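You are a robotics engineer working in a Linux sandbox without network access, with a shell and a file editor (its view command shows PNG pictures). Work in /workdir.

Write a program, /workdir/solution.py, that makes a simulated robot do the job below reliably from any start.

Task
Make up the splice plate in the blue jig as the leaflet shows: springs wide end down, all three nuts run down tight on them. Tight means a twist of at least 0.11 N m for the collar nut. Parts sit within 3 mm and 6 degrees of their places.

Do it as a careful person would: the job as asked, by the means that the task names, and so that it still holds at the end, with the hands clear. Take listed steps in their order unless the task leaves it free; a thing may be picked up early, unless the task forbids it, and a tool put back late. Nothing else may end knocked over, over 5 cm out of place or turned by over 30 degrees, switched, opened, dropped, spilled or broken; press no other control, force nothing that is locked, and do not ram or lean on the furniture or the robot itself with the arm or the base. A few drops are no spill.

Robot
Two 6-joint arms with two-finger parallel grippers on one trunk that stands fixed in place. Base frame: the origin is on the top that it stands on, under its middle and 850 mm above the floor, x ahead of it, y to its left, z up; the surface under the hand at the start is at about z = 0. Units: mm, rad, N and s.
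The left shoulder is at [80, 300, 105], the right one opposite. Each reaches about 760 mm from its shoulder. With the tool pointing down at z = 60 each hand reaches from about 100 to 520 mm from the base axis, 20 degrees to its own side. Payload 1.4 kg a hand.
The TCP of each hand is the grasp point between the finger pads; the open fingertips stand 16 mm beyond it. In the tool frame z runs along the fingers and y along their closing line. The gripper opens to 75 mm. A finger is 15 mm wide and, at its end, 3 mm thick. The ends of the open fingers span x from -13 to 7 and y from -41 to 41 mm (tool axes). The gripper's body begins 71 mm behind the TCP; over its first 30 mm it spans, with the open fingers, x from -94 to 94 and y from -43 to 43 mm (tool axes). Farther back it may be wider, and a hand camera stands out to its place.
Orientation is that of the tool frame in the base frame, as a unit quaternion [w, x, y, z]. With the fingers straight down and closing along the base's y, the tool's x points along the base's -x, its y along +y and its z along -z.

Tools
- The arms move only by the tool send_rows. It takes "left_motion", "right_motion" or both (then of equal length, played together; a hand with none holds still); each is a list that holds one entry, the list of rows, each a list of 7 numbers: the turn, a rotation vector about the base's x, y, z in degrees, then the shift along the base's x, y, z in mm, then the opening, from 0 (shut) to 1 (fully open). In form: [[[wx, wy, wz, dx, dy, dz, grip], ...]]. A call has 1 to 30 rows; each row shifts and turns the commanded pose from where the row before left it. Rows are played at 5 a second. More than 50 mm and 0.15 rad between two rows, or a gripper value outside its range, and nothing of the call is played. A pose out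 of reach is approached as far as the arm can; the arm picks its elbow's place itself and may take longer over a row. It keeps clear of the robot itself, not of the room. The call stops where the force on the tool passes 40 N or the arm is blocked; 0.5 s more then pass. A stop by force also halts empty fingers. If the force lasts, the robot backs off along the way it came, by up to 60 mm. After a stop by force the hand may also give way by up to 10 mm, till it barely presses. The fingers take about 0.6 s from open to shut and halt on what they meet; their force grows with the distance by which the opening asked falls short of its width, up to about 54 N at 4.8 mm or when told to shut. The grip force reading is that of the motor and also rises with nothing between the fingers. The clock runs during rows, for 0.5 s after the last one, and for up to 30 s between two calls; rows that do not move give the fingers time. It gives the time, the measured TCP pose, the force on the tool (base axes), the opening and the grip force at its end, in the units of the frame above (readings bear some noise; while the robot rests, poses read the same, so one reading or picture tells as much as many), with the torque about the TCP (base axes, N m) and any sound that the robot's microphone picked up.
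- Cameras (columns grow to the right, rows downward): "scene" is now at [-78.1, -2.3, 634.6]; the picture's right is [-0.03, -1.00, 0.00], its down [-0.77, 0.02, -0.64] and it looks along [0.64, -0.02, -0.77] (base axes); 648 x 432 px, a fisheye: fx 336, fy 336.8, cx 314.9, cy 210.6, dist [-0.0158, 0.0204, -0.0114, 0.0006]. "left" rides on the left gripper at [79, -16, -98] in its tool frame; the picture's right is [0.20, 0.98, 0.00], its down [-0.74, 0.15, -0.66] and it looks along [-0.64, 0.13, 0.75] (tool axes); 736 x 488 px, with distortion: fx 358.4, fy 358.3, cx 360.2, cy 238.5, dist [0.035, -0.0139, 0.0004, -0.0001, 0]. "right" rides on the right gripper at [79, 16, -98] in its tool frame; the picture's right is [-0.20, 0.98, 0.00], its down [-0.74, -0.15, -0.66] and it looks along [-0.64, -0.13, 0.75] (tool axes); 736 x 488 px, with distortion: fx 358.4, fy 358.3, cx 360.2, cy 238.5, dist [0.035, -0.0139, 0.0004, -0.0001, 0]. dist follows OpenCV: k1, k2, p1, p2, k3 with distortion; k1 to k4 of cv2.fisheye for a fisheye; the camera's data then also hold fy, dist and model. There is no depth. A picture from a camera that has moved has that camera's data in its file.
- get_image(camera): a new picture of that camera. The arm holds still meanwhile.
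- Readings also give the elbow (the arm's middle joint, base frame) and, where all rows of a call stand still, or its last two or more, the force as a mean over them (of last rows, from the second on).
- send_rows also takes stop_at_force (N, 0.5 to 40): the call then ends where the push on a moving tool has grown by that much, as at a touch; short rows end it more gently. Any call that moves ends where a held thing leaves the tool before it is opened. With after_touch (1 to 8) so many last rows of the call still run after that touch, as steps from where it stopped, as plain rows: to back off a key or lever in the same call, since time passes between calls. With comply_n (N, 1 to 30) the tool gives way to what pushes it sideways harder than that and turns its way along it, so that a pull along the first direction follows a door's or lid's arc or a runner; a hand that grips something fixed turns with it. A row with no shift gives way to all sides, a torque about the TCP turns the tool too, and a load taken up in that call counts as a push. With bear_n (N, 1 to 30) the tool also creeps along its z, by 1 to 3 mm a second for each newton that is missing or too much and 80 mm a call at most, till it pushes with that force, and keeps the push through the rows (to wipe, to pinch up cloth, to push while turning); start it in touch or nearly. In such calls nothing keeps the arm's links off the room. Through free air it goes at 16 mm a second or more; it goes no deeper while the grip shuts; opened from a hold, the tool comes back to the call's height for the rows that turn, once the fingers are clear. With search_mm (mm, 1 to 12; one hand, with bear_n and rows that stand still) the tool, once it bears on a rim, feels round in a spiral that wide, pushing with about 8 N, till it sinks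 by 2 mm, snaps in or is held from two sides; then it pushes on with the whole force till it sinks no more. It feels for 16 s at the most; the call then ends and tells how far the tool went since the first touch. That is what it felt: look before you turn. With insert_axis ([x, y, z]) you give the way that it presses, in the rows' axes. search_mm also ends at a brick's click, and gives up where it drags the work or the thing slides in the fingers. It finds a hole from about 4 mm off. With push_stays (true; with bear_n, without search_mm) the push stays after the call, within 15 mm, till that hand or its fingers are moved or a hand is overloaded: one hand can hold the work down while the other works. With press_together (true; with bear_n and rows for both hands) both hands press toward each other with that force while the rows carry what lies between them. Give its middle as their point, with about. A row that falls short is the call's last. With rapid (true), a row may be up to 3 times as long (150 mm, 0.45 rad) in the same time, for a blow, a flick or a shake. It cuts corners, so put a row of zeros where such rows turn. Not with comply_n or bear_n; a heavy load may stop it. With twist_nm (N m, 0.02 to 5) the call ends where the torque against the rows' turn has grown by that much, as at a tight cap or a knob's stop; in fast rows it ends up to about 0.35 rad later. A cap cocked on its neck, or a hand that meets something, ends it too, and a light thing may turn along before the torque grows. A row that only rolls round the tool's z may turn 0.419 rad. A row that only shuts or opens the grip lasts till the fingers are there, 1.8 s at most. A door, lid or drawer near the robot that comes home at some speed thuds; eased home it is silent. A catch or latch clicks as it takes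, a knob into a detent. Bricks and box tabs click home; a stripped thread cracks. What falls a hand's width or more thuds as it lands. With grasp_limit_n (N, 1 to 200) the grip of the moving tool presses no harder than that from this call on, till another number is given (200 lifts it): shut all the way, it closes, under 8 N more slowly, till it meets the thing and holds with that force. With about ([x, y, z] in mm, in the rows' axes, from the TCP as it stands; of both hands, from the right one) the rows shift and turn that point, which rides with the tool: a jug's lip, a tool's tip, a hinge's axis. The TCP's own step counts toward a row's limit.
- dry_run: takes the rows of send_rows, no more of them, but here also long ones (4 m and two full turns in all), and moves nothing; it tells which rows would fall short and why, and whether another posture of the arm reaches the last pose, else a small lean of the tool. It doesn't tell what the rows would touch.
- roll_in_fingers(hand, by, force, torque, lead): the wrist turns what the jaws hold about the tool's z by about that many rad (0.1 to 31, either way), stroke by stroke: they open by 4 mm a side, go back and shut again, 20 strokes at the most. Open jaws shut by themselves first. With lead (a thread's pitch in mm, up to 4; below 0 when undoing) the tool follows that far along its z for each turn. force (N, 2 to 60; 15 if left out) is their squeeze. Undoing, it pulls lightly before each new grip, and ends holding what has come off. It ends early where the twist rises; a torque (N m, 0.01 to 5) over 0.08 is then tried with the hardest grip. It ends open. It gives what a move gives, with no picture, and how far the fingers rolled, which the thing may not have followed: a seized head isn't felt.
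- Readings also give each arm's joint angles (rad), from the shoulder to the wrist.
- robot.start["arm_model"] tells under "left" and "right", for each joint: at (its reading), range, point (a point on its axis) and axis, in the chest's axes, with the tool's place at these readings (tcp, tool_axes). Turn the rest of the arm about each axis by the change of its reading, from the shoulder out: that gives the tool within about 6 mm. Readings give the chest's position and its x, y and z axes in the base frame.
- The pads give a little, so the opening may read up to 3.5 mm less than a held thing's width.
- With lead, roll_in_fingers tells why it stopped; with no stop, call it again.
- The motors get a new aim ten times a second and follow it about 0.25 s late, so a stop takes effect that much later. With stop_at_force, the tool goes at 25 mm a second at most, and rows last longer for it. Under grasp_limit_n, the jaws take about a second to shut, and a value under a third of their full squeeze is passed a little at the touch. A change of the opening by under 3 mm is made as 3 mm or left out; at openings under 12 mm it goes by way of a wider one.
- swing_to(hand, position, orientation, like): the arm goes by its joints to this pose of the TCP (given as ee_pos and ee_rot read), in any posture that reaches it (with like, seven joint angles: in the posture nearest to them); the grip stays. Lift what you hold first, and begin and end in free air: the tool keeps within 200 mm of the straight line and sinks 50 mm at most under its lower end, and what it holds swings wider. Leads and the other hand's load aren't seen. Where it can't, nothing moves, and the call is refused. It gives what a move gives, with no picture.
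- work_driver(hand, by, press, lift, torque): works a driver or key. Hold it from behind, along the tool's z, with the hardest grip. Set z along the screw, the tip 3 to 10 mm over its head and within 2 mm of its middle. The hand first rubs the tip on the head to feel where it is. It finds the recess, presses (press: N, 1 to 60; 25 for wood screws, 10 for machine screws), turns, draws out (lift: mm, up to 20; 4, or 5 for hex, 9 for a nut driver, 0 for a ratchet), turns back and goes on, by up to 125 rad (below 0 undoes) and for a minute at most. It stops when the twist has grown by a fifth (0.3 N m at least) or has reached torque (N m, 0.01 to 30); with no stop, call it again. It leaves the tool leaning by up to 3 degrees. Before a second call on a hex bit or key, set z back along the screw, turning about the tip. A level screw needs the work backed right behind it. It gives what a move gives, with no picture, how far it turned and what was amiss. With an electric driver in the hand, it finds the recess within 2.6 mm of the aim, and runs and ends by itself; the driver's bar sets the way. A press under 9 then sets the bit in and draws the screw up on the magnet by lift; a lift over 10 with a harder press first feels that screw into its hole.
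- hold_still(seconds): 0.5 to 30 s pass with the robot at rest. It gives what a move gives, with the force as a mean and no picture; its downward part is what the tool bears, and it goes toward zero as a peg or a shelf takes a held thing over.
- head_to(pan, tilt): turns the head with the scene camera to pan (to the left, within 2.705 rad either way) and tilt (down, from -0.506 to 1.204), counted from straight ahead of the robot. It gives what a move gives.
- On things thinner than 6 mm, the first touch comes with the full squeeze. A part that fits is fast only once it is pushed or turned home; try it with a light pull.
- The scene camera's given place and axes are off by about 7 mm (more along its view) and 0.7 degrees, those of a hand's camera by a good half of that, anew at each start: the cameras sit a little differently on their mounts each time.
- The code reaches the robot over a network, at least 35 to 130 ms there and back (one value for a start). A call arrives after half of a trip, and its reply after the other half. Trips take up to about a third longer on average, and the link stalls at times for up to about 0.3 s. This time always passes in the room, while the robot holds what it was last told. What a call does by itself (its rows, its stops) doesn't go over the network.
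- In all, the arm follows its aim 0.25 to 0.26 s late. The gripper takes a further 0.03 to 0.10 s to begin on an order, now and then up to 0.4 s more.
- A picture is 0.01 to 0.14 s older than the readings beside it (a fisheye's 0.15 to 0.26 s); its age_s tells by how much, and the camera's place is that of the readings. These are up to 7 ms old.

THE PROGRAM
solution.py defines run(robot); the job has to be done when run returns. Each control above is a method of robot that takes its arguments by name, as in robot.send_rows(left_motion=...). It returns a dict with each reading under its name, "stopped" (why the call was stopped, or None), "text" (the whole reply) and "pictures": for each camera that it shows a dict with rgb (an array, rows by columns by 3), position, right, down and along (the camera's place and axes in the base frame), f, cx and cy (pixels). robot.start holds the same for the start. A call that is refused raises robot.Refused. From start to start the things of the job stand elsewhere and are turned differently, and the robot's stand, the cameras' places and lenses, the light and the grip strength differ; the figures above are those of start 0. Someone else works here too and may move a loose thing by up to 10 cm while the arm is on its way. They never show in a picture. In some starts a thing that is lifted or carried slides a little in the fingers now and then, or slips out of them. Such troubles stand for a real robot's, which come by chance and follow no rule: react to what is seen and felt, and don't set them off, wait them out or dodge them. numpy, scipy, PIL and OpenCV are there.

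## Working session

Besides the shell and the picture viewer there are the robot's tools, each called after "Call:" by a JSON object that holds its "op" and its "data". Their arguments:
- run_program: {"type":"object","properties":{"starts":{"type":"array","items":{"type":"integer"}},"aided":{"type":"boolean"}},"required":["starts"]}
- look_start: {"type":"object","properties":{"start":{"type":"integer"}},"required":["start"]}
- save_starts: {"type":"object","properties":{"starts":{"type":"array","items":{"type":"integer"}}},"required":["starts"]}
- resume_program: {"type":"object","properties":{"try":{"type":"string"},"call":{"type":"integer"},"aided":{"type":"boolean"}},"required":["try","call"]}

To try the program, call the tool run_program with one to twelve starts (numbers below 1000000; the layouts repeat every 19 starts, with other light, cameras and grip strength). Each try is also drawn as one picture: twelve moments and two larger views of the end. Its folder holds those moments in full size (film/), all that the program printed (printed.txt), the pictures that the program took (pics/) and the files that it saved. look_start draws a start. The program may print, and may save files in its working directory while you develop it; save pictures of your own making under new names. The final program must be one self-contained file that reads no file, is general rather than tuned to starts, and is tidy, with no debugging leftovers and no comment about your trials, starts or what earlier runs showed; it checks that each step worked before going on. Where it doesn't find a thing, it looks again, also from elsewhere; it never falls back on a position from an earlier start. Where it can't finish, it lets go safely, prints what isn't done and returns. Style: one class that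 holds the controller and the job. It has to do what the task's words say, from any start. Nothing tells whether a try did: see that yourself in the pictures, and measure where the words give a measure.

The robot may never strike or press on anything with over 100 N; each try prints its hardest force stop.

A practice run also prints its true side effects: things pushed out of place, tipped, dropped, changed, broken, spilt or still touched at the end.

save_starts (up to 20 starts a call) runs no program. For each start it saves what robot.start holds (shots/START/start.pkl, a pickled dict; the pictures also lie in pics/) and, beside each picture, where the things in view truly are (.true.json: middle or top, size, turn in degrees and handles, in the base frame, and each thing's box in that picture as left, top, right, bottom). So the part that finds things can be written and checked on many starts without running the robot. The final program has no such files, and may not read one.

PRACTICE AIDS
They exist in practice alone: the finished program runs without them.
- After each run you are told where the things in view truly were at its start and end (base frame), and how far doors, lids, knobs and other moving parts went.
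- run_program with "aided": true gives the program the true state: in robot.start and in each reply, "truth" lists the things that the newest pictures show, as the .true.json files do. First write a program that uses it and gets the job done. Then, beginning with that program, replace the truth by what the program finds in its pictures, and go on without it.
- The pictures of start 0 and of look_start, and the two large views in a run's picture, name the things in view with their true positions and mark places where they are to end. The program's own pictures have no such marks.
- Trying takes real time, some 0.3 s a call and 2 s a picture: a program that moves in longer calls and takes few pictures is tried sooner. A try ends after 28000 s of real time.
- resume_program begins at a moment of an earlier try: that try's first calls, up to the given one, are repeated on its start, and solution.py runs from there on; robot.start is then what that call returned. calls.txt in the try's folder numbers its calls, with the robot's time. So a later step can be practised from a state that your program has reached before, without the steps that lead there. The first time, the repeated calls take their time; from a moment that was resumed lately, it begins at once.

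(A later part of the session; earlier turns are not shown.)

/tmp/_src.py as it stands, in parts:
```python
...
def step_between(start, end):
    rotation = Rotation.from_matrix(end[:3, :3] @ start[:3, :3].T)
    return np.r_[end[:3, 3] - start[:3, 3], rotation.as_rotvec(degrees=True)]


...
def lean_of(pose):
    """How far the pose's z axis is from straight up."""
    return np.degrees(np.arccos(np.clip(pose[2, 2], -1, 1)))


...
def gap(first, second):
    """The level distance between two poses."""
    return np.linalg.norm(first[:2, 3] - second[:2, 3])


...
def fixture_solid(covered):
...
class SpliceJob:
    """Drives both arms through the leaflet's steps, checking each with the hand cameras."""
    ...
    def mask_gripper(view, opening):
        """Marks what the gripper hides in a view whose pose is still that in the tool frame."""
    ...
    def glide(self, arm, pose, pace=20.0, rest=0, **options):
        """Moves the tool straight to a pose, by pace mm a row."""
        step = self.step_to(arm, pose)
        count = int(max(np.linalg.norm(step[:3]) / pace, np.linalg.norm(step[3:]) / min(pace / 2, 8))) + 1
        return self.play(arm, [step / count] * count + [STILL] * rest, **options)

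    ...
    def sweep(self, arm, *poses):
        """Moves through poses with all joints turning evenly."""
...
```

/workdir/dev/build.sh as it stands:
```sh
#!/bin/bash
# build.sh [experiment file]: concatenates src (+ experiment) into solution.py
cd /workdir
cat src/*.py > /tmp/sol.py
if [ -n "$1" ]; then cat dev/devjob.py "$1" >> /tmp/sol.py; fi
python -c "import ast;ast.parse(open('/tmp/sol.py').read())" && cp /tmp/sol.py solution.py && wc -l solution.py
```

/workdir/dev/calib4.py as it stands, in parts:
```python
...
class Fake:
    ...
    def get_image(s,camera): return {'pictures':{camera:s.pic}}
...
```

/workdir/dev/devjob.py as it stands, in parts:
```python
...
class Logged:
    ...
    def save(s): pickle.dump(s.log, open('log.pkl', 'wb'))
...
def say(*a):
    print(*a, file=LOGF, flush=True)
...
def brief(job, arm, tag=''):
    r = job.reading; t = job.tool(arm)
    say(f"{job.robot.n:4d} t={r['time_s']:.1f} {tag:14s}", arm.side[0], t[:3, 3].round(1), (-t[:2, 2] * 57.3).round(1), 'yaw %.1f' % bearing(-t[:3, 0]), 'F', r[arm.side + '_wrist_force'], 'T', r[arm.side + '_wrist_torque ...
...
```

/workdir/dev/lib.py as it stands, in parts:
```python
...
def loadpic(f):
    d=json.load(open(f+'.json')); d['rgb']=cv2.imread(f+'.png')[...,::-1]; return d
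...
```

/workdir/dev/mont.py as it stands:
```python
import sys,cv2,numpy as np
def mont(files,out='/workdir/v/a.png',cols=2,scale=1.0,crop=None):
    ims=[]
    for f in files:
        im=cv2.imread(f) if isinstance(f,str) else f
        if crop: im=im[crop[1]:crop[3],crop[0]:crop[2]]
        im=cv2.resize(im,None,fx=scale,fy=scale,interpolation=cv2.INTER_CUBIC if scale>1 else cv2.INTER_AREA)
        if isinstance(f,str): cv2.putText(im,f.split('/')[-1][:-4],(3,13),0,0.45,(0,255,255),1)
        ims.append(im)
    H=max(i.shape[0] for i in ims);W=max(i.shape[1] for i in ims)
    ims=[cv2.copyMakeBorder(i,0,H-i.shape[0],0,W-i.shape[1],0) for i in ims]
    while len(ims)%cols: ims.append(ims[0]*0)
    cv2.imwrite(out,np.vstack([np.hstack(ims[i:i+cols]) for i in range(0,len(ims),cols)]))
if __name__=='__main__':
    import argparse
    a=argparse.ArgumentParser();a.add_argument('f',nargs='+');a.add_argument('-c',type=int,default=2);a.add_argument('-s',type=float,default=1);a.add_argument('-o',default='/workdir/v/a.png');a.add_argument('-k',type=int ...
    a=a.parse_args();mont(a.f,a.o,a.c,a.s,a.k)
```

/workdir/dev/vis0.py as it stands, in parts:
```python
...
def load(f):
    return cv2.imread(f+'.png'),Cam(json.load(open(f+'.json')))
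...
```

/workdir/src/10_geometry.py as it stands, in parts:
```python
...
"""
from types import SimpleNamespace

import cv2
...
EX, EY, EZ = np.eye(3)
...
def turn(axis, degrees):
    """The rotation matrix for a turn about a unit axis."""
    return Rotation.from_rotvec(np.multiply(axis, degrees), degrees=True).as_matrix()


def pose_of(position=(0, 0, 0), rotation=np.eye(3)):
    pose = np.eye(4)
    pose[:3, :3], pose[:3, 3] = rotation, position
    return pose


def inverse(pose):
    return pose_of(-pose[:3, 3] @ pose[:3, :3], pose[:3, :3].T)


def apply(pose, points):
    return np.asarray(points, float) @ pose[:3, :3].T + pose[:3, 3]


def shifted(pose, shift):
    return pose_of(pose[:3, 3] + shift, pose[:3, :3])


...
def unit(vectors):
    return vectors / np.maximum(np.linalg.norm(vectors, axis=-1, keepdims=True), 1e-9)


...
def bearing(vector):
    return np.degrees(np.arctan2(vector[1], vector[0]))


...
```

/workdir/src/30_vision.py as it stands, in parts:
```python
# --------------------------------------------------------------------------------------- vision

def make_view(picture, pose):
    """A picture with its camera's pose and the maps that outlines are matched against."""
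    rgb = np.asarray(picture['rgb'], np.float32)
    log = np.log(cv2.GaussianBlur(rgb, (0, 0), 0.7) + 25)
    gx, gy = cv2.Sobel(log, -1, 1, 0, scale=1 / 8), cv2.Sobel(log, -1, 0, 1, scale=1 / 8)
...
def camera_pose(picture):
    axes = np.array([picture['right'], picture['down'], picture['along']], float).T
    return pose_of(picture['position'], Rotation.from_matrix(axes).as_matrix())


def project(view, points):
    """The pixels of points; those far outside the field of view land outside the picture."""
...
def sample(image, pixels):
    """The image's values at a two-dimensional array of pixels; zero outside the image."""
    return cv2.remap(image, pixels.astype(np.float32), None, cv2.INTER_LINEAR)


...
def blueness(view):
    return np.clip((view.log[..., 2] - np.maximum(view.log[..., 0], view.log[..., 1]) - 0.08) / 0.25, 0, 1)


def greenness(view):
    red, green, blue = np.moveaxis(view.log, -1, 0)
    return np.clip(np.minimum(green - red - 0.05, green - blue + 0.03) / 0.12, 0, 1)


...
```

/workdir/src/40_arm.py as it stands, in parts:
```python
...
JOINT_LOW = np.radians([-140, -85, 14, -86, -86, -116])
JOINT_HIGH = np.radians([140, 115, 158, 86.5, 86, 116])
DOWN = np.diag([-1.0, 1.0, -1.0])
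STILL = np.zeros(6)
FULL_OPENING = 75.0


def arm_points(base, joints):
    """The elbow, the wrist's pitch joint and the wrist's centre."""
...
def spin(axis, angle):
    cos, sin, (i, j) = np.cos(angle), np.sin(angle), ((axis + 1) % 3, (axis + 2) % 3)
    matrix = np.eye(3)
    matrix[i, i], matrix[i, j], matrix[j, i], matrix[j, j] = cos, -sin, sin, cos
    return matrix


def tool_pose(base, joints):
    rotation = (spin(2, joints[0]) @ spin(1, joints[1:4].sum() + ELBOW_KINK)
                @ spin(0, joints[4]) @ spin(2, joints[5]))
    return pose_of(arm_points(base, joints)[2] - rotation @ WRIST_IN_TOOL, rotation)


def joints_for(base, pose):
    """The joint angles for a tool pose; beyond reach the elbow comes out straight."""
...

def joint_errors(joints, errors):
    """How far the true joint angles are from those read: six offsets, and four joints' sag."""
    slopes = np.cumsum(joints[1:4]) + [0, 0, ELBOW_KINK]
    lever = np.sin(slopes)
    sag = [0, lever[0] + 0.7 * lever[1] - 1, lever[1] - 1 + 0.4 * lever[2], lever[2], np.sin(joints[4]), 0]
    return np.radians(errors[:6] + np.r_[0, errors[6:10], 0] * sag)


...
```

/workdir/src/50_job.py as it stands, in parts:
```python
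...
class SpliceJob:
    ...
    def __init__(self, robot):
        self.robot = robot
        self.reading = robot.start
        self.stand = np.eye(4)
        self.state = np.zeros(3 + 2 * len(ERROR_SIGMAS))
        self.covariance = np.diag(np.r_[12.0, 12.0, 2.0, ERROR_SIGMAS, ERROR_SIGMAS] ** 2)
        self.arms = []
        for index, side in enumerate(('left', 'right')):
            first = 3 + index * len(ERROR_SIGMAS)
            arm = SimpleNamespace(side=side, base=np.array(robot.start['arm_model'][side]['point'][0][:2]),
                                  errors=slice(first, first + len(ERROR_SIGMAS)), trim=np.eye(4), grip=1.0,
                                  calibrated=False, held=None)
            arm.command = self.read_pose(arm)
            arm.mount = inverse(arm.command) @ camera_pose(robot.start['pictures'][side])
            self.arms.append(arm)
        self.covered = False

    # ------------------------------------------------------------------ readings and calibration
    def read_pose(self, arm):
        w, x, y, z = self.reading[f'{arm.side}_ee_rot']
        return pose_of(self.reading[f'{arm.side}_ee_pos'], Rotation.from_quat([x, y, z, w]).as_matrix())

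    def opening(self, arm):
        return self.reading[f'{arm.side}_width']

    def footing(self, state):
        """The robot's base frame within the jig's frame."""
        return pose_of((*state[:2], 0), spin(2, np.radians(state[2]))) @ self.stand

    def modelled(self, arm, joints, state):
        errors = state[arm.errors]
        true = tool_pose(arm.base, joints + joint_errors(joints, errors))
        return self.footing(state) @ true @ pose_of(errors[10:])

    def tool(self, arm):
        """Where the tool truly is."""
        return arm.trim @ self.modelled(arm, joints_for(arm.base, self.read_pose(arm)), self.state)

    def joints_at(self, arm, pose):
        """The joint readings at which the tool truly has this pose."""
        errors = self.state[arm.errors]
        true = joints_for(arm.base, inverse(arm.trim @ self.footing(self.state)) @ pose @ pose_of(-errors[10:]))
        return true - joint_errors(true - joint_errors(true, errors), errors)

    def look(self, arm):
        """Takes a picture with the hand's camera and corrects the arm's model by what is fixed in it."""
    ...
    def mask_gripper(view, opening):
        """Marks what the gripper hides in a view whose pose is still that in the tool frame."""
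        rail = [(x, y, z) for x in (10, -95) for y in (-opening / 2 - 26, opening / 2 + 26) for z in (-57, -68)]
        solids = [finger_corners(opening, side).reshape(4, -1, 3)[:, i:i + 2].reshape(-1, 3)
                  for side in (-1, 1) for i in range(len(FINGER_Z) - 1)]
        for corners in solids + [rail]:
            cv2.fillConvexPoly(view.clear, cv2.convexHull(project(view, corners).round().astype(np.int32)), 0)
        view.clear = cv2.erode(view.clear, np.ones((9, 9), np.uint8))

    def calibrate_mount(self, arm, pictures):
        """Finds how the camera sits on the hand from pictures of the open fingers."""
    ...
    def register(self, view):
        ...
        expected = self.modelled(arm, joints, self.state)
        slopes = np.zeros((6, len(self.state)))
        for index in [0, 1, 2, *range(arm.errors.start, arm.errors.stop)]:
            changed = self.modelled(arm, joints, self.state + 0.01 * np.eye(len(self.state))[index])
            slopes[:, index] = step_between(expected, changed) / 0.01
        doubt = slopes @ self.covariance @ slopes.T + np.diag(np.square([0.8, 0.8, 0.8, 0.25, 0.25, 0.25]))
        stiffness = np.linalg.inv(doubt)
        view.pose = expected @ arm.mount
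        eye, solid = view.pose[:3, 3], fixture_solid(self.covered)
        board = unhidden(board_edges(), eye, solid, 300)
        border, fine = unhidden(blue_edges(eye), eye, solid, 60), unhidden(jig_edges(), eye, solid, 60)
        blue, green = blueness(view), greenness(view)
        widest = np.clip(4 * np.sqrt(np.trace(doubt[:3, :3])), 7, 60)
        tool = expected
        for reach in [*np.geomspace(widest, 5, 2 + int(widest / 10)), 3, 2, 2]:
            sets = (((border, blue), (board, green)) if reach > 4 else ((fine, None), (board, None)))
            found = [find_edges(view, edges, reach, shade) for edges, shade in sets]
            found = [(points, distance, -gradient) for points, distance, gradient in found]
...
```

View /workdir/v/a.png

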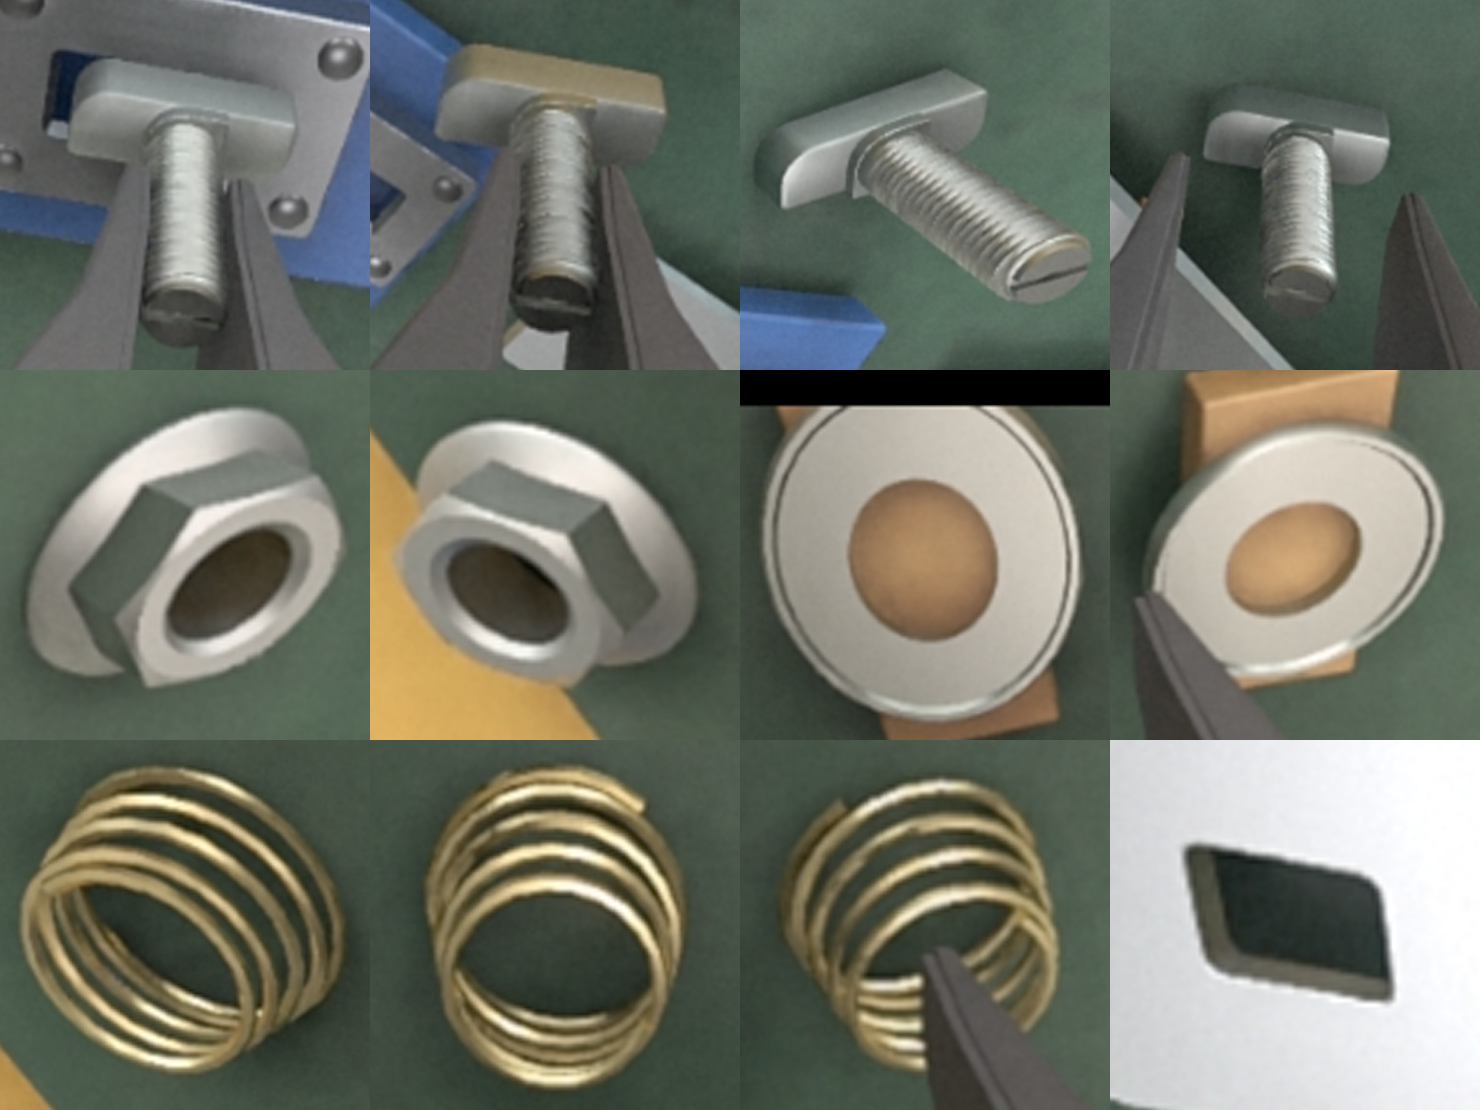

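```bash
cd /workdir; cat > src/20_shapes.py <<'EOF'
# --------------------------------------------------------------------------------------- shapes
# An edge list has a row for each point: place, direction and, for a wire, its radius.
# A solid is a function that tells how far points lie outside a body (below zero inside it).

def polyline(corners, spacing, closed=False, wire=0.0):
    corners = np.array(corners, float)
    rows = []
    for start, end in zip(corners, np.roll(corners, -1, 0) if closed else corners[1:]):
        count = max(1, round(np.linalg.norm(end - start) / spacing))
        along = (np.arange(count)[:, None] + 0.5) / count
        rows.append(np.c_[start + along * (end - start), np.tile(np.r_[unit(end - start), wire], (count, 1))])
    return np.vstack(rows)


def rectangle(x, y, half_x, half_y, z, spacing):
    """A level rectangle, anticlockwise seen from above."""
    return polyline([(x + i * half_x, y + j * half_y, z) for i, j in ((-1, -1), (1, -1), (1, 1), (-1, 1))],
                    spacing, closed=True)


def circle(radius, z, count):
    angle = np.arange(count) * 2 * np.pi / count
    cos, sin, zero = np.cos(angle), np.sin(angle), np.zeros(count)
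    return np.c_[radius * cos, radius * sin, zero + z, -sin, cos, zero, zero]


def flanks(radius, bottom, top, eye, spacing=2.0):
    """The two lines that bound an upright cylinder as seen from the eye."""
    angles = np.arctan2(eye[1], eye[0]) + np.array([-1, 1]) * np.arccos(min(1, radius / (np.hypot(*eye[:2]) + 1e-6)))
    return np.vstack([polyline([(radius * np.cos(angle), radius * np.sin(angle), z) for z in (bottom, top)], spacing)
                      for angle in angles])


def placed(pose, edges):
    return np.c_[apply(pose, edges[:, :3]), edges[:, 3:6] @ pose[:3, :3].T, edges[:, 6]]


def box(points, half_x, half_y, bottom, top, x=0.0, y=0.0):
    return np.maximum(np.maximum(np.abs(points[..., 0] - x) - half_x, np.abs(points[..., 1] - y) - half_y),
                      np.maximum(bottom - points[..., 2], points[..., 2] - top))


def tube(points, outer, inner, bottom, top):
    radius = np.hypot(points[..., 0], points[..., 1])
    return np.maximum(np.maximum(radius - outer, inner - radius),
                      np.maximum(bottom - points[..., 2], points[..., 2] - top))


def unhidden(edges, eye, solid, depth):
    """The edges whose line of sight to the eye does not pass through a solid within depth."""
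    path = edges[:, None, :3] + np.geomspace(0.8, depth, 22)[:, None] * unit(eye - edges[:, :3])[:, None]
    return edges[solid(path).min(1) > -0.25]


# The fixtures.

BOARD_TOP, JIG_TOP, FRAME_TOP, POCKET_FLOOR, PITCH = 12.0, 27.8, 36.0, 26.0, 100.0
BOARD_X, BOARD_Y = (-100.0, 290.0), 425.0
POCKETS = (PITCH, 0.0, -PITCH)
BLOCKS, BLOCK_TOP = (-255.0, -320.0, -385.0), 21.0
PLATE_REST, BATTEN_TOP = 293.0, 24.0
LEAFLET_FOOT, LEAFLET_BACK, LEAFLET_SIDE, LEAFLET_TOP, LEAFLET_SLOPE = 96.0, 290.0, 210.0, 277.0, 0.506


def leaflet_solid(points):
    x, y, z = np.moveaxis(points, -1, 0)
    front = (LEAFLET_FOOT + LEAFLET_SLOPE * (z - BOARD_TOP) - x) / np.hypot(1, LEAFLET_SLOPE)
    return np.maximum(np.maximum(np.abs(y) - LEAFLET_SIDE, z - LEAFLET_TOP), np.maximum(x - LEAFLET_BACK, front))


def jig_solid(points):
    frames = [np.maximum(box(points, 20, 30, 0, FRAME_TOP, y=y), -box(points, 7, 18, POCKET_FLOOR, 99, y=y))
              for y in POCKETS]
    return np.min([box(points, 35.4, 135, 0, POCKET_FLOOR + 1), *frames], 0)


def board_solid(points):
    return np.minimum(points[..., 2], box(points, np.ptp(BOARD_X) / 2, BOARD_Y, -99, BOARD_TOP, np.mean(BOARD_X)))


def rests_solid(points):
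    """The wooden blocks and battens that the washers and the plate lie on."""
    return np.min([box(points, 24, 10, 0, BLOCK_TOP, y=y) for y in BLOCKS]
                  + [box(points, 34, 6, 0, BATTEN_TOP, y=PLATE_REST + y) for y in (-60, 60)], 0)


def board_edges():
    edges = rectangle(np.mean(BOARD_X), 0, np.ptp(BOARD_X) / 2, BOARD_Y, BOARD_TOP, 7)
    return edges[(edges[:, 0] < BOARD_X[1] - 1) | (np.abs(edges[:, 1]) > LEAFLET_SIDE + 40)]


def blue_edges(eye):
    """The borders of the jig's blue as seen from the eye, with the blue to their left."""
    rim = rectangle(0, 0, 35.7, 135, JIG_TOP, 5)
    rim[(np.cross(rim[:, 3:6], EZ) * (eye - rim[:, :3])).sum(1) > 0, 2] = BOARD_TOP
    frames = np.vstack([rectangle(0, y, 20.2, 30, FRAME_TOP, 4) for y in POCKETS])
    frames[:, 3:6] *= -1
    return np.vstack([rim, frames])


def jig_edges():
    return np.vstack([rectangle(0, 0, 35.4, 135, JIG_TOP, 5), rectangle(0, 0, 36, 135, BOARD_TOP, 6)]
                     + [rectangle(0, y, *size) for y in POCKETS
                        for size in ((20.2, 30, FRAME_TOP, 3), (7.95, 18.9, FRAME_TOP, 3), (20, 30, JIG_TOP, 6))])


# The hand, in the tool frame.

FINGER_Z = np.array([-60.0, -48.0, -30.0, -11.0, 0.0, 15.0, 16.0])
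FINGER_OUTER = np.array([24.0, 23.5, 16.1, 8.1, 5.95, 3.3, 3.1])
FINGER_INNER = 3.9 * (16 - FINGER_Z) / 68 - 0.4
FINGER_FAR = np.array([-70.0, -62.0, -46.5, -29.9, -20.3, -4.1, -3.0])
FINGER_NEAR, FINGER_TIP, FULL_OPENING = 7.0, 16.0, 75.0


def finger_edges(opening):
    """The edges of both fingers that their own camera sees."""
    edges = []
    for side in (-1, 1):
        inner, outer = side * (opening / 2 + FINGER_INNER), side * (opening / 2 + FINGER_OUTER)
        near = np.full(len(FINGER_Z), FINGER_NEAR)
        edges += [polyline(np.c_[near, outer, FINGER_Z][1:6], 2.5),
                  polyline(np.c_[near, inner, FINGER_Z][[1, 5]], 3),
                  polyline(np.c_[FINGER_FAR, inner, FINGER_Z][[3, 4, 6]], 2.5),
                  polyline([(FINGER_FAR[-1], inner[-1], FINGER_TIP), (FINGER_NEAR - 2, inner[-1], FINGER_TIP)], 1.5),
                  polyline([(FINGER_NEAR, inner[-1], FINGER_TIP), (FINGER_NEAR, outer[-1], FINGER_TIP)], 1.5)]
    return np.vstack(edges)


def finger_corners(opening, side):
    """One finger's four long edges, each as a row of points."""
    return np.array([np.c_[x, side * (opening / 2 + y), FINGER_Z]
                     for x in (np.full(len(FINGER_Z), FINGER_NEAR), FINGER_FAR) for y in (FINGER_INNER, FINGER_OUTER)])


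def finger_solid(points, opening):
    x, y, z = np.moveaxis(points, -1, 0)
    far, inner, outer = (np.interp(z, FINGER_Z, line) for line in (FINGER_FAR, FINGER_INNER, FINGER_OUTER))
    side = np.abs(y) - opening / 2
    return np.max([z - FINGER_TIP, x - FINGER_NEAR, far - x, inner - side, side - outer], 0)


@lru_cache(None)
def hand_points(opening):
    """Points on the fingers, the gripper's body and its camera, to keep them off things."""
    def block(*ranges):
        return np.stack(np.meshgrid(*[np.linspace(*limits) for limits in ranges]), -1).reshape(-1, 3)

    fingers = []
    for z in (16, 9, 0, -11, -22, -34, -46, -60):
        far, inner, outer = (np.interp(z, FINGER_Z, line) for line in (FINGER_FAR, FINGER_INNER, FINGER_OUTER))
        across = block((far, FINGER_NEAR, 2 + int((FINGER_NEAR - far) / 13)), (inner, outer, 2), (z, z, 1))
        fingers += [(across + [0, opening / 2, 0]) * [1, side, 1] for side in (-1, 1)]
    return np.vstack(fingers + [block((-94, 10, 7), (-43, 43, 6), (-100, -62, 2)),
                                block((45, 96, 4), (-38, 38, 5), (-125, -73, 2)),
                                block((-78, -8, 2), (-35, 35, 2), (-200, -135, 3))])


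EOF
cat > src/25_parts.py <<'EOF'
# The parts. Each has its origin in the middle of its underside and its z axis upward when it is set in.

D = dict(head=9.0, hw=6.0, hl=17.0, hr=6.0, shank=5.9, tip=5.0, cham=1.0,
         wo=18.0, wi=8.2, wg=16.3, wt=3.0, wf=2.2,
         fr=13.0, ft=1.8, hb=3.6, ht=12.0, bore=5.2, cs=6.2, af=9.0, face=8.7,
         r0=15.4, r1=11.2, turns=5.0, wire=1.05, flat=0.6, ph=9.2, pw=6.55)


def bolt_solid(points):
    return np.minimum(box(points, 16, 5.8, 0, D['head']), tube(points, 5.8, -9, 0, 51.5))


def bolt_edges(eye):
    arc = np.radians([180, 157, 135, 113, 90])
    half = np.vstack([np.c_[D['hr'] - D['hl'] + D['hr'] * np.cos(arc), D['hw'] - D['hr'] + D['hr'] * np.sin(arc)], [(D['hl'], D['hw'])]])
    outline = np.vstack([half, -half])
    edges = [polyline(np.c_[outline, np.full(len(outline), z)], 2, closed=True) for z in (0, D['head'])]
    edges += [polyline([(*corner, 0), (*corner, D['head'])], 2) for corner in (half[-1], -half[-1])]
    return np.vstack(edges + [flanks(D['shank'], 13, 50, eye), circle(D['tip'], 52, 16), circle(D['shank'], 52 - D['cham'], 16),
                              polyline([(-4, 0, 52), (4, 0, 52)], 2, wire=0.4)])


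def plate_solid(points):
    holes = np.min([box(points, D['ph'], D['pw'], -9, 15, x) for x in POCKETS], 0)
    return np.maximum(box(points, 125, 24, 0, 6), -holes)


def plate_edges(eye):
    return np.vstack([rectangle(0, 0, 125, 24, z, 4) for z in (0, 6)]
                     + [rectangle(x, 0, D['ph'], D['pw'], z, 2) for x in POCKETS for z in (0, 6)])


def washer_solid(points):
    return tube(points, 18, D['wi'], 0, D['wt'])


def washer_edges(eye):
    return np.vstack([circle(D['wo'], 0, 44), circle(D['wo'], D['wt'], 44), circle(D['wi'], D['wf'], 28), circle(D['wi'], 0, 28)])


def spring_solid(points):
    return tube(points, 16.5 - 0.18 * points[..., 2], 14 - 0.18 * points[..., 2], 0, 22)


def spring_edges(eye):
    turns = np.linspace(0, D['turns'], 150)
    radius = np.interp(turns, [0, D['turns']], [D['r0'], D['r1']])
    z = np.interp(turns, [0, D['flat'], D['turns'] - D['flat'], D['turns']], [1, 1 + 1.2 * D['flat'], 21 - 1.2 * D['flat'], 21])
    return polyline(np.c_[radius * np.cos(2 * np.pi * turns), radius * np.sin(2 * np.pi * turns), z], 99, wire=D['wire'])


def nut_solid(points):
    flats = np.abs(points[..., :2] @ HEX_NORMALS.T).max(-1) - D['af']
    return np.minimum(tube(points, 13, D['bore'], 0, D['ft'] + 0.3), np.maximum(flats, tube(points, 11, D['bore'], 0, 12.7)))


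def nut_edges(eye):
    corners = circle(D['af'] / np.cos(np.pi / 6), 0, 6)[:, :2]
    edges = [polyline(np.c_[corners, np.full(6, z)], 2, closed=True) for z in (D['hb'], D['ht'])]
    edges += [polyline([(*corner, D['hb']), (*corner, D['ht'])], 2) for corner in corners]
    return np.vstack(edges + [circle(D['fr'], 0, 36), circle(D['fr'], D['ft'], 36), circle(D['bore'], 12, 20), circle(D['bore'], 1, 20)])


HEX_NORMALS = np.array([[0, 1], [0.866, 0.5], [0.866, -0.5]])
BOLT = SimpleNamespace(name='bolt', solid=bolt_solid, edges=bolt_edges, radius=18, height=52, period=180)
PLATE = SimpleNamespace(name='plate', solid=plate_solid, edges=plate_edges, radius=127, height=6, period=180)
WASHER = SimpleNamespace(name='washer', solid=washer_solid, edges=washer_edges, radius=18, height=3, period=0)
SPRING = SimpleNamespace(name='spring', solid=spring_solid, edges=spring_edges, radius=16.5, height=22, period=360)
NUT = SimpleNamespace(name='nut', solid=nut_solid, edges=nut_edges, radius=13, height=13, period=60)


EOF
python - <<'EOF'
p='/workdir/src/10_geometry.py'; s=open(p).read()
s=s.replace("from types import SimpleNamespace\n","from functools import lru_cache\nfrom itertools import product\nfrom types import SimpleNamespace\n")
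open(p,'w').write(s)
p='/workdir/src/30_vision.py'; s=open(p).read()
s=s.replace("- vision\n\n","- vision\n\nEDGE_WEIGHT = 0.5\n\n\n",1)
s=s.rstrip('\n')+'''


def jig_in(view):
    """The jig's frame as a picture from afar shows it, and how well that matches (1 at best)."""
    cell = 3.0
    xs, ys = np.arange(0, 800, cell), np.arange(-900, 900, cell)
    pixels = project(view, np.stack(np.meshgrid(xs, ys, [JIG_TOP - 4], indexing='ij'), -1)[:, :, 0])
    blue, green = sample(blueness(view), pixels), sample(greenness(view), pixels)
    line = np.arange(-55, 56) * cell
    patch = np.stack(np.meshgrid(line, line, [FRAME_TOP / 2], indexing='ij'), -1)[:, :, 0]
    best = (0.0, np.eye(4))
    for yaw in range(-45, 46, 3):
        local = patch @ turn(EZ, yaw)
        outside = box(local, 36, 135, -99, 99)
        frames = np.min([box(local, 20, 30, -99, 99, y=y) for y in POCKETS], 0) < 0
        body, ring = (outside < 0) & ~frames, (outside > 3) & (outside < 18)
        match = (cv2.filter2D(blue, -1, body / body.sum() - ring / ring.sum() - 0.5 * frames / frames.sum())
                 * np.sqrt(np.clip(cv2.filter2D(green, -1, ring / ring.sum()), 0, 1)))
        row, column = np.unravel_index(match.argmax(), match.shape)
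        if match[row, column] > best[0]:
            best = (match[row, column], pose_of((xs[row], ys[column], 0), turn(EZ, yaw)))
    return best


'''
open(p,'w').write(s)
p='/workdir/src/40_arm.py'; s=open(p).read()
s=s.replace("FULL_OPENING = 75.0\n","")
s=s.replace('''def joint_errors(''','''def pointing(yaw, lean=0.0, sway=0.0):
    """The tool's rotation: fingers down, leaning away from the camera and swayed along their closing line."""
    return spin(2, np.radians(yaw)) @ DOWN @ spin(1, -np.radians(lean)) @ spin(0, np.radians(sway))


def joint_errors(''')
open(p,'w').write(s)
p='/workdir/src/50_job.py'; s=open(p).read()
s=s.replace("        self.covered = False\n","        self.loose, self.fitted = [], []\n")
s=s.replace("finger_corners(opening, side).reshape(4, -1, 3)[:, i:i + 2]","finger_corners(opening, side)[:, i:i + 2]")
s=s.replace("        eye, solid = view.pose[:3, 3], fixture_solid(self.covered)\n","        eye, solid = view.pose[:3, 3], self.screen(arm, expected)\n")
s=s.rstrip('\n')+'''

    def screen(self, arm, tool, but=None):
        """The solid of all that is known to hide things from a hand's camera."""
        things = [(thing.kind, thing.pose) for thing in self.fitted if thing is not but]
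        if arm.held and arm.held is not but:
            things.append((arm.held.kind, tool @ arm.held.pose))

        def solid(points):
            return np.min([jig_solid(points), leaflet_solid(points) - 4]
                          + [kind.solid(apply(inverse(pose), points)) - 1 for kind, pose in things], 0)
        return solid

'''
open(p,'w').write(s)
EOF
cat > src/60_plan.py <<'EOF'

    # ---------------------------------------------------------------------------------- planning

    def room(self, points, but=None):
        """How much room points have to spare from the things about, and from the board or bench."""
        x, y, z = np.moveaxis(points, -1, 0)
        outskirts = np.maximum(-box(points, np.ptp(BOARD_X) / 2 + 60, BOARD_Y + 90, -999, 999, np.mean(BOARD_X) - 20), z - 105)
        spare = [leaflet_solid(points) - 7, jig_solid(points) - 0.5, rests_solid(points) - 1, outskirts]
        spare += [tube(apply(inverse(self.footing(self.state)), points) - [*arm.base, 0], 60, -99, 0, 170) for arm in self.arms]
        for thing in self.loose + self.fitted:
            if thing is not but and np.abs(points[..., :2] - thing.pose[:2, 3]).max(-1).min() < thing.kind.radius + 60:
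                spare.append(thing.kind.solid(apply(inverse(thing.pose), points)) - (2.5 if thing in self.loose else 0.5))
        return np.min(spare), board_solid(points).min()

    def strain(self, arm, pose):
        """How awkward a pose is for the arm's joints; infinite beyond their limits."""
        joints = self.joints_at(arm, pose)
        slack = np.degrees(np.minimum(joints - JOINT_LOW, JOINT_HIGH - joints))
        if slack.min() < 0:
            return np.inf
        links = apply(self.footing(self.state), arm_points(arm.base, joints))
        if leaflet_solid(np.vstack([np.linspace(*links[:2], 6), links[2]])).min() < 48:
            return np.inf
        return np.clip(np.array([5, 5, 25, 4, 5, 12]) - slack, 0, None) @ [1, 1, 0.6, 1.5, 1, 0.5]

    def outline(self, arm, opening):
        """Points on the hand and on what it holds, in the tool frame."""
        points = hand_points(round(opening))
        if arm.held:
            points = np.vstack([points, apply(arm.held.pose, arm.held.kind.edges(EX * 99)[::3, :3])])
        return points

    def free_way(self, arm, poses):
        """The least room on the way through these poses when the joints turn evenly."""
        points = self.outline(arm, self.opening(arm))
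        joints = [self.joints_at(arm, pose) for pose in poses]
        way = [arm.trim @ self.modelled(arm, angles, self.state) for start, end in zip(joints, joints[1:])
               for angles in np.linspace(start, end, 3 + int(np.abs(end - start).max() / 0.07))[1:-1]]
        cloud = np.array([apply(pose, points) for pose in way])
        return min(self.room(cloud, arm.held))

    def lifted(self, arm, pose):
        """The pose raised till the hand and its load pass over all that stands on the board."""
        lowest = apply(pose, self.outline(arm, self.opening(arm)))[:, 2].min()
        return shifted(pose, EZ * max(0.0, TRAVEL_HEIGHT - lowest))

    def tucked(self, arm, pose):
        """A pose near the arm's own base, in the same direction and with the same roll."""
        joints = self.joints_at(arm, pose)
        return self.modelled(arm, np.r_[joints[0], TUCKED, joints[5]], self.state)

    def travel(self, arm, goal):
        """Takes the hand to a pose in free air, round the leaflet if need be."""
        def ways_out(pose):
            high = self.lifted(arm, pose)
            back = shifted(high, EX * min(0.0, max(-130.0, 10 - high[0, 3])))
            return [[], [high], [high, back], [high, back, self.tucked(arm, back)], [high, self.tucked(arm, high)]]

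        for other in self.arms:
            if other is not arm and not other.parked:
                self.park(other)
        arm.parked = False
        start, best = self.tool(arm), (-np.inf, None)
        routes = sorted((out + back[::-1] for out, back in product(ways_out(start), ways_out(goal))), key=len)
        needed = min(8.0, *(0.7 * min(self.room(apply(pose, self.outline(arm, self.opening(arm))), arm.held))
                            for pose in (start, goal)))
        for route in routes:
            if all(self.strain(arm, pose) < np.inf for pose in route):
                best = max(best, (self.free_way(arm, [start, *route, goal]), route), key=lambda way: way[0])
                if best[0] >= needed:
                    break
        return self.sweep(arm, *best[1], goal)

    def park(self, arm):
        arm.parked = True
        joints = np.r_[np.sign(arm.base[1]) * 0.7, TUCKED, 0]
        others = [other.parked for other in self.arms]
        for other in self.arms:
            other.parked = True
        self.travel(arm, self.modelled(arm, joints, self.state))
        for other, parked in zip(self.arms, others):
            other.parked = parked

    def vantage(self, arm, point, distance, swing=0.0):
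        """The cost and the pose of the best view of a point, turned by about swing from straight on."""
        aim = apply(arm.mount, distance * unit(np.array([0, -0.33, 1])))
        ahead = bearing(point - apply(self.footing(self.state), [*arm.base, 0]))
        best = (np.inf, None)
        for cost, yaw, lean in sorted((abs(yaw - swing) / 10 + abs(lean) / 3, yaw, lean)
                                      for yaw in range(-90, 91, 15) for lean in range(-20, 51, 10)):
            if cost >= best[0]:
                break
            rotation = pointing(ahead + yaw, lean)
            pose = pose_of(point - rotation @ aim, rotation)
            cost += self.strain(arm, pose)
            sight = np.linspace(point, apply(pose, arm.mount[:3, 3]), 20)
            if cost < best[0] and leaflet_solid(sight).min() > 5:
                points = apply(pose, hand_points(FULL_OPENING))
                if points[:, 2].min() > TRAVEL_HEIGHT - 15 and self.room(points)[0] > 12:
                    best = (cost, pose)
        return best

    # ------------------------------------------------------------------------------ getting ready

    def find_jig(self):
        """Draws both hands back and finds the jig with the head's camera."""
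        self.first_pictures = self.robot.start['pictures']
        for arm in self.arms:
            pose = self.read_pose(arm)
            joints = joints_for(arm.base, pose)
            self.glide(arm, shifted(pose, EX * min(0.0, 240 - pose[0, 3])), 30)
            self.sweep(arm, tool_pose(arm.base, np.r_[np.sign(arm.base[1]) * 0.7, TUCKED, joints[5]]))
            arm.parked = True
        best = (0.0, None)
        for pan in (0.2, 0.8, -0.5):
            self.reading = self.robot.head_to(pan=pan, tilt=0.9)
            self.reading = self.robot.hold_still(seconds=0.5)
            picture = self.robot.get_image(camera='scene')['pictures']['scene']
            best = max(best, jig_in(make_view(picture, camera_pose(picture))), key=lambda found: found[0])
            if best[0] > 0.55:
                break
        self.stand = inverse(best[1])
        return best[0]

    def calibrate(self, arm):
        """Learns how the camera sits on the hand and how far the joints' readings are off."""
        pictures = [self.robot.start['pictures'][arm.side]]
        pictures.append(self.robot.get_image(camera=arm.side)['pictures'][arm.side])
        self.calibrate_mount(arm, pictures)
        near = np.clip(apply(self.footing(self.state), [*arm.base, 0])[1], -80, 80)
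        good = 0
        for y, distance, swing in ((near / 2, 270, 0), (near, 230, 55), (near, 230, -55), (0, 240, 0), (near, 300, 25)):
            _, pose = self.vantage(arm, np.array([0, y, JIG_TOP]), distance, swing)
            if pose is not None and good < 3:
                self.travel(arm, pose)
                good += self.look(arm).anchored[0] > 0.45
                arm.calibrated = good > 0
        return good
EOF
python - <<'EOF'
p='/workdir/src/40_arm.py'; s=open(p).read()
s=s.replace("STILL = np.zeros(6)\n","STILL = np.zeros(6)\nTUCKED = np.radians([-22, 112, 68, 0])\nTRAVEL_HEIGHT = 100.0\n")
open(p,'w').write(s)
p='/workdir/src/50_job.py'; s=open(p).read()
s=s.replace("calibrated=False, held=None)","calibrated=False, held=None, parked=False)")
s=s.replace("""            arm.command = self.read_pose(arm)
            arm.mount = inverse(arm.command) @""","""            arm.mount = inverse(self.read_pose(arm)) @""")
open(p,'w').write(s)
EOF
python - <<'EOF'
import sys; sys.path.insert(0,'/workdir/dev')
from lib import *
import time
np.set_printoptions(suppress=True,precision=2)
print(tool_pose(np.array([60,300]),np.r_[0,TUCKED,0]))
for s in range(19):
    st=pickle.load(open(f'/workdir/shots/{s}/start.pkl','rb')); p=st['pictures']['scene']; t=time.time()
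    m,P=jig_in(make_view(p,camera_pose(p)))
    T=json.load(open(f'/workdir/shots/{s}/pics/000_scene.true.json'))['things']; J=[t['centre'] for t in T if t['name']=='bolt jig']
    print(s,round(m,2),P[:2,3],round(bearing(P[:3,0])),J,st['left_ee_pos'],st['right_ee_pos'],round(time.time()-t,1))
EOF
```

```text
[[ -0.99   0.     0.14 225.23]
 [  0.     1.     0.   300.  ]
 [ -0.14   0.    -0.99 105.15]
 [  0.     0.     0.     1.  ]]
0 0.59 [282. 105.] 0 [[280.0, 100.0, 24.0]] [308.6, 297.0, 129.2] [399.5, -296.6, 130.1] 0.7
1 0.52 [279. 105.] 0 [[280.0, 100.0, 24.0]] [308.5, 296.3, 129.6] [399.6, -297.0, 130.7] 0.7
2 0.63 [285.   0.] 0 [] [399.7, 296.5, 109.8] [399.3, -296.7, 130.6] 0.7
3 0.58 [279. 111.] 0 [[280.0, 100.0, 24.0]] [308.6, 296.9, 130.8] [399.5, -296.9, 130.6] 0.6
4 0.66 [210.  51.] 0 [] [308.7, 296.7, 143.0] [399.4, -296.7, 130.9] 0.6
5 0.31 [270. 522.] 0 [] [389.5, 218.5, 130.7] [400.1, -296.6, 130.8] 0.6
6 0.57 [231. 147.] 0 [[230.0, 150.0, 24.0]] [308.2, 296.6, 129.6] [399.3, -296.6, 130.6] 0.6
7 0.56 [282.  42.] 0 [[280.0, 50.0, 24.0]] [308.2, 296.7, 130.2] [399.8, -297.5, 130.6] 0.6
8 0.59 [231. 108.] 0 [[230.0, 100.0, 24.0]] [308.5, 296.4, 142.1] [399.4, -296.4, 130.7] 0.6
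9 0.48 [291. 156.] 0 [[280.0, 150.0, 24.0]] [308.3, 296.8, 140.2] [399.5, -296.8, 130.4] 0.6
10 0.59 [285. 111.] 0 [[280.0, 100.0, 24.0]] [308.5, 296.6, 129.5] [399.4, -296.8, 130.5] 0.6
11 0.59 [273. 147.] 0 [[280.0, 150.0, 24.0]] [308.6, 296.8, 129.9] [399.1, -296.7, 130.8] 0.7
12 0.62 [228. 102.] 0 [[230.0, 100.0, 24.0]] [308.6, 296.5, 129.5] [399.6, -296.3, 130.6] 0.7
13 0.43 [237.  -3.] 0 [] [399.6, 296.2, 121.8] [399.8, -297.3, 130.5] 0.7
14 0.67 [228. 210.] 0 [[230.0, 200.0, 24.0]] [308.4, 296.9, 129.4] [399.9, -297.0, 130.5] 0.7
15 0.57 [228.  51.] 0 [[230.0, 50.0, 24.0]] [308.5, 296.7, 130.1] [399.5, -296.9, 130.4] 0.7
16 0.52 [276. 159.] 0 [[280.0, 150.0, 24.0]] [308.7, 296.4, 129.0] [399.5, -296.7, 130.4] 0.6
17 0.49 [288.  90.] 0 [[280.0, 100.0, 24.0]] [308.6, 297.0, 125.4] [399.4, -296.9, 130.5] 0.6
18 0.49 [279. 219.] 0 [[280.0, 200.0, 24.0]] [308.6, 296.8, 129.6] [399.6, -296.9, 130.7] 0.6
```

```bash
cd /workdir; python - <<'EOF'
import sys; sys.path.insert(0,'/workdir/dev')
from lib import *
for r,z,l in [(190,170,10),(200,180,12),(200,160,8)]: print(np.degrees(joints_for(np.array([60,300]),pose_of((60+r,300,z),pointing(0,l)))).round())
EOF
sed -i 's/if best\[0\] > 0.55:/if best[0] > 0.45:/' src/60_plan.py
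cat >> dev/devjob.py <<'EOF'
class Dev(SpliceJob):
    def look(self, arm):
        before = arm.trim @ np.eye(4); arm.trim = np.eye(4); t0 = self.tool(arm); arm.trim = before
        v = super().look(arm); R = self.robot
        R.views.append(dict(n=R.n, side=arm.side, pose=v.pose, tool=v.tool, opening=v.opening, anchored=v.anchored, doubt=v.doubt, truth=R.tr, mount=arm.mount,
                            held=arm.held and (arm.held.kind.name, arm.held.pose), fitted=[(t.kind.name, t.pose) for t in self.fitted], tag=getattr(self, 'tag', ''), jump=step_between(t0, v.tool)))
        v.n = R.n
        return v
Logged.views = []
_save = Logged.save
def _save2(s): _save(s); pickle.dump(s.views, open('views.pkl', 'wb'))
Logged.save = _save2
KINDS = {'bare bolt': BOLT, 'splice plate': PLATE, 'dished washer': WASHER, 'cone spring': SPRING, 'collar nut': NUT}
def run(robot):
    R = Logged(robot); job = Dev(R) if 'arm_model' in robot.start and not RESUME else None
    try: main(R, job)
    except Exception: traceback.print_exc(); say(traceback.format_exc())
    R.save()
RESUME = None
EOF
cat >> dev/lib.py <<'EOF'
np.set_printoptions(linewidth=200,suppress=True,precision=2)
KINDS={'bare bolt':BOLT,'splice plate':PLATE,'dished washer':WASHER,'cone spring':SPRING,'collar nut':NUT}
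BYNAME={k.name:k for k in KINDS.values()}
def recs(run):
    V=pickle.load(open(run+'/views.pkl','rb')); fs=sorted([f[:-4] for f in glob.glob(run+'/pics/*.png') if '/000_' not in f],key=lambda f:int(os.path.basename(f).split('_')[0]))
    L=[i for n,i,k,e,dt in pickle.load(open(run+'/log.pkl','rb')) if n=='get_image']; m=dict(zip(L,fs[len(fs)-len(L):]))
    for v in V: v['file']=m[v['n']]
    return V
def loadview(r):
    v=make_view(loadpic(r['file']),r['mount']); SpliceJob.mask_gripper(v,r['opening']); v.pose=r['pose']; v.tool=r['tool']; v.opening=r['opening']; v.doubt=r['doubt']; v.rec=r; v.anchored=r['anchored']; return v
JIGS={0:(280,100),1:(280,100),2:(280,0),3:(280,100),4:(230,50),5:(280,500),6:(230,150),7:(280,50),8:(230,100),9:(280,150),10:(280,100),11:(280,150),12:(230,100),13:(230,0),14:(230,200),15:(230,50),16:(280,150),17:(280,100),18:(280,200)}
def jig_of(run): return np.array([*JIGS[int(run.rstrip('/').split('start')[-1])%19],0.])
EOF
cat > dev/e4.py <<'EOF'
def main(R, job):
    say('jig', job.find_jig(), inverse(job.stand)[:2, 3])
    L, Rr = job.arms; seen = {}
    J = np.array([t for t in R.tr + R.start['truth'] if t['name'] == 'bolt jig'][0]['centre'][:2] + [0.])
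    for arm in job.arms:
        if job.vantage(arm, np.array([0, 0, JIG_TOP]), 270)[1] is None: say('skip', arm.side); continue
        job.tag = 'cal'; say(arm.side, 'cal', job.calibrate(arm), [(round(v['anchored'][0], 2), v['jump'].round(1)) for v in R.views if v['side'] == arm.side])
    def best(point, d, swing=0):
        return min([(*job.vantage(a, point, d, swing), a) for a in job.arms if a.calibrated], key=lambda b: b[0] + np.linalg.norm(point[:2] + J[:2] - b[2].base) / 50)
    for x, y in [(-60, 140), (-60, 380), (80, 380), (210, 380), (65, 0), (-60, -140), (-60, -380), (80, -350), (210, -380)]:
        c, pose, arm = best(np.array([x, y, 15.]), 280)
        if pose is None: say('no view', x, y); continue
        job.tag = 'survey'; job.travel(arm, pose); v = job.look(arm); brief(job, arm, f'survey {x} {y} {c:.0f}'); say('   jump', R.views[-1]['jump'].round(1))
        for t in R.tr:
            if t['name'] in KINDS: seen[(t['name'], *t['centre'])] = t
    todo = [t for t in seen.values() if t['tilt'] > 5 or t['foot_top_z'][0] < 5]
    for n in KINDS: todo += [t for t in seen.values() if t['name'] == n and t not in todo][:1]
    for t in sorted(todo, key=lambda t: t['centre'][1]):
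        for sw in (-40, 40):
            c, pose, arm = best(np.array(t['centre']) - J, 200, sw)
            if pose is None: say('no view', t); continue
            job.tag = ('close', t); job.travel(arm, pose); v = job.look(arm); brief(job, arm, t['name'])
    pickle.dump(list(seen.values()), open('seen.pkl', 'wb'))
EOF
```

```text
[  0. -17.  94.  79.  -0.   0.]
[  0. -16.  91.  79.  -0.   0.]
[  0. -13.  93.  78.  -0.   0.]
```

```bash
cd /workdir; sed -i 's/TUCKED = np.radians(\[-22, 112, 68, 0\])/TUCKED = np.radians([-19, 95, 78, 0])/' src/40_arm.py; dev/build.sh dev/e4.py; python - <<'EOF'
import sys; sys.path.insert(0,'/workdir/dev')
from lib import *
print(tool_pose(np.array([60,300]),np.r_[0,TUCKED,0]))
# a kinematic stand-in to catch plain errors before a real try
import time
st=pickle.load(open('/workdir/shots/0/start.pkl','rb'))
class Fake:
    start=st
job=SpliceJob(Fake); job.stand=pose_of((-280,-100,0))
def fake_sweep(arm,*poses):
    P=tool_pose(arm.base,job.joints_at(arm,poses[-1])); q=Rotation.from_matrix(P[:3,:3]).as_quat()
    job.reading=dict(job.reading); job.reading[arm.side+'_ee_pos']=P[:3,3]; job.reading[arm.side+'_ee_rot']=[q[3],*q[:3]]; print('  sweep',arm.side,[p[:3,3].round() for p in poses])
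job.sweep=fake_sweep
for a in job.arms: fake_sweep(a,job.modelled(a,np.r_[np.sign(a.base[1])*.7,TUCKED,0],job.state)); a.parked=True
for x,y in [(0,0),(-60, 140), (-60, 380), (80, 380), (210, 380), (65, 0), (-60, -140), (-60, -380), (80, -350), (210, -380)]:
    t=time.time(); a=job.arms[y<0]; c,p=job.vantage(a,np.array([x,y,15.]),280); print(x,y,c,None if p is None else (p[:3,3].round(),180-lean_of(p)),round(time.time()-t,2)); t=time.time()
    if p is not None: job.travel(a,p); print('   ',round(time.time()-t,2))
EOF
```

```text
980 solution.py
[[ -0.98   0.     0.21 247.77]
 [  0.     1.     0.   300.  ]
 [ -0.21   0.    -0.98 171.04]
 [  0.     0.     0.     1.  ]]
  sweep left [array([-76., 321., 171.])]
  sweep right [array([ -76., -521.,  171.])]
0 0 3.3333333333333335 (array([-45.,  32., 168.]), np.float64(10.000000000000028)) 0.0
  sweep left [array([-45.,  32., 168.])]
    0.01
-60 140 8.102751601184472 (array([-138.,  162.,  156.]), np.float64(19.99999999999997)) 0.0
  sweep left [array([-138.,  162.,  156.])]
    0.0
-60 380 3.3333333333333335 (array([-91., 334., 168.]), np.float64(10.000000000000028)) 0.0
  sweep left [array([-91., 334., 168.])]
    0.0
80 380 3.3333333333333335 (array([ 36., 346., 168.]), np.float64(10.000000000000028)) 0.0
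  sweep left [array([ 36., 346., 168.])]
    0.0
210 380 6.666666666666667 (array([138., 343., 156.]), np.float64(19.99999999999997)) 0.0
  sweep left [array([138., 343., 156.])]
    0.0
65 0 3.3333333333333335 (array([ 16.,  26., 168.]), np.float64(10.000000000000028)) 0.0
  sweep left [array([-69.,  88., 171.]), array([ 16.,  26., 168.]), array([ 16.,  26., 168.])]
    0.01
-60 -140 3.3333333333333335 (array([ -93., -182.,  169.]), np.float64(10.000000000000028)) 0.0
  sweep left [array([-76., 321., 171.])]
  sweep right [array([ -93., -182.,  169.])]
    0.01
-60 -380 10.5351237755584 (array([-139., -384.,  157.]), np.float64(19.99999999999997)) 0.0
  sweep right [array([-139., -384.,  157.])]
    0.0
80 -350 3.3333333333333335 (array([  27., -353.,  169.]), np.float64(10.000000000000028)) 0.0
  sweep right [array([  27., -353.,  169.])]
    0.0
210 -380 3.509399529835855 (array([ 157., -377.,  169.]), np.float64(10.000000000000028)) 0.0
  sweep right [array([ 157., -377.,  169.])]
    0.0
```

```bash
cd /workdir; python - <<'EOF'
p='/workdir/src/60_plan.py'; s=open(p).read()
s=s.replace("        arm.parked = False\n        start, best","        arm.parked = False\n        if gap(self.tool(arm), goal) > 80:\n            arm.trim = np.eye(4)\n        start, best")
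open(p,'w').write(s)
EOF
dev/build.sh dev/e4.py
```

```text
982 solution.py
```

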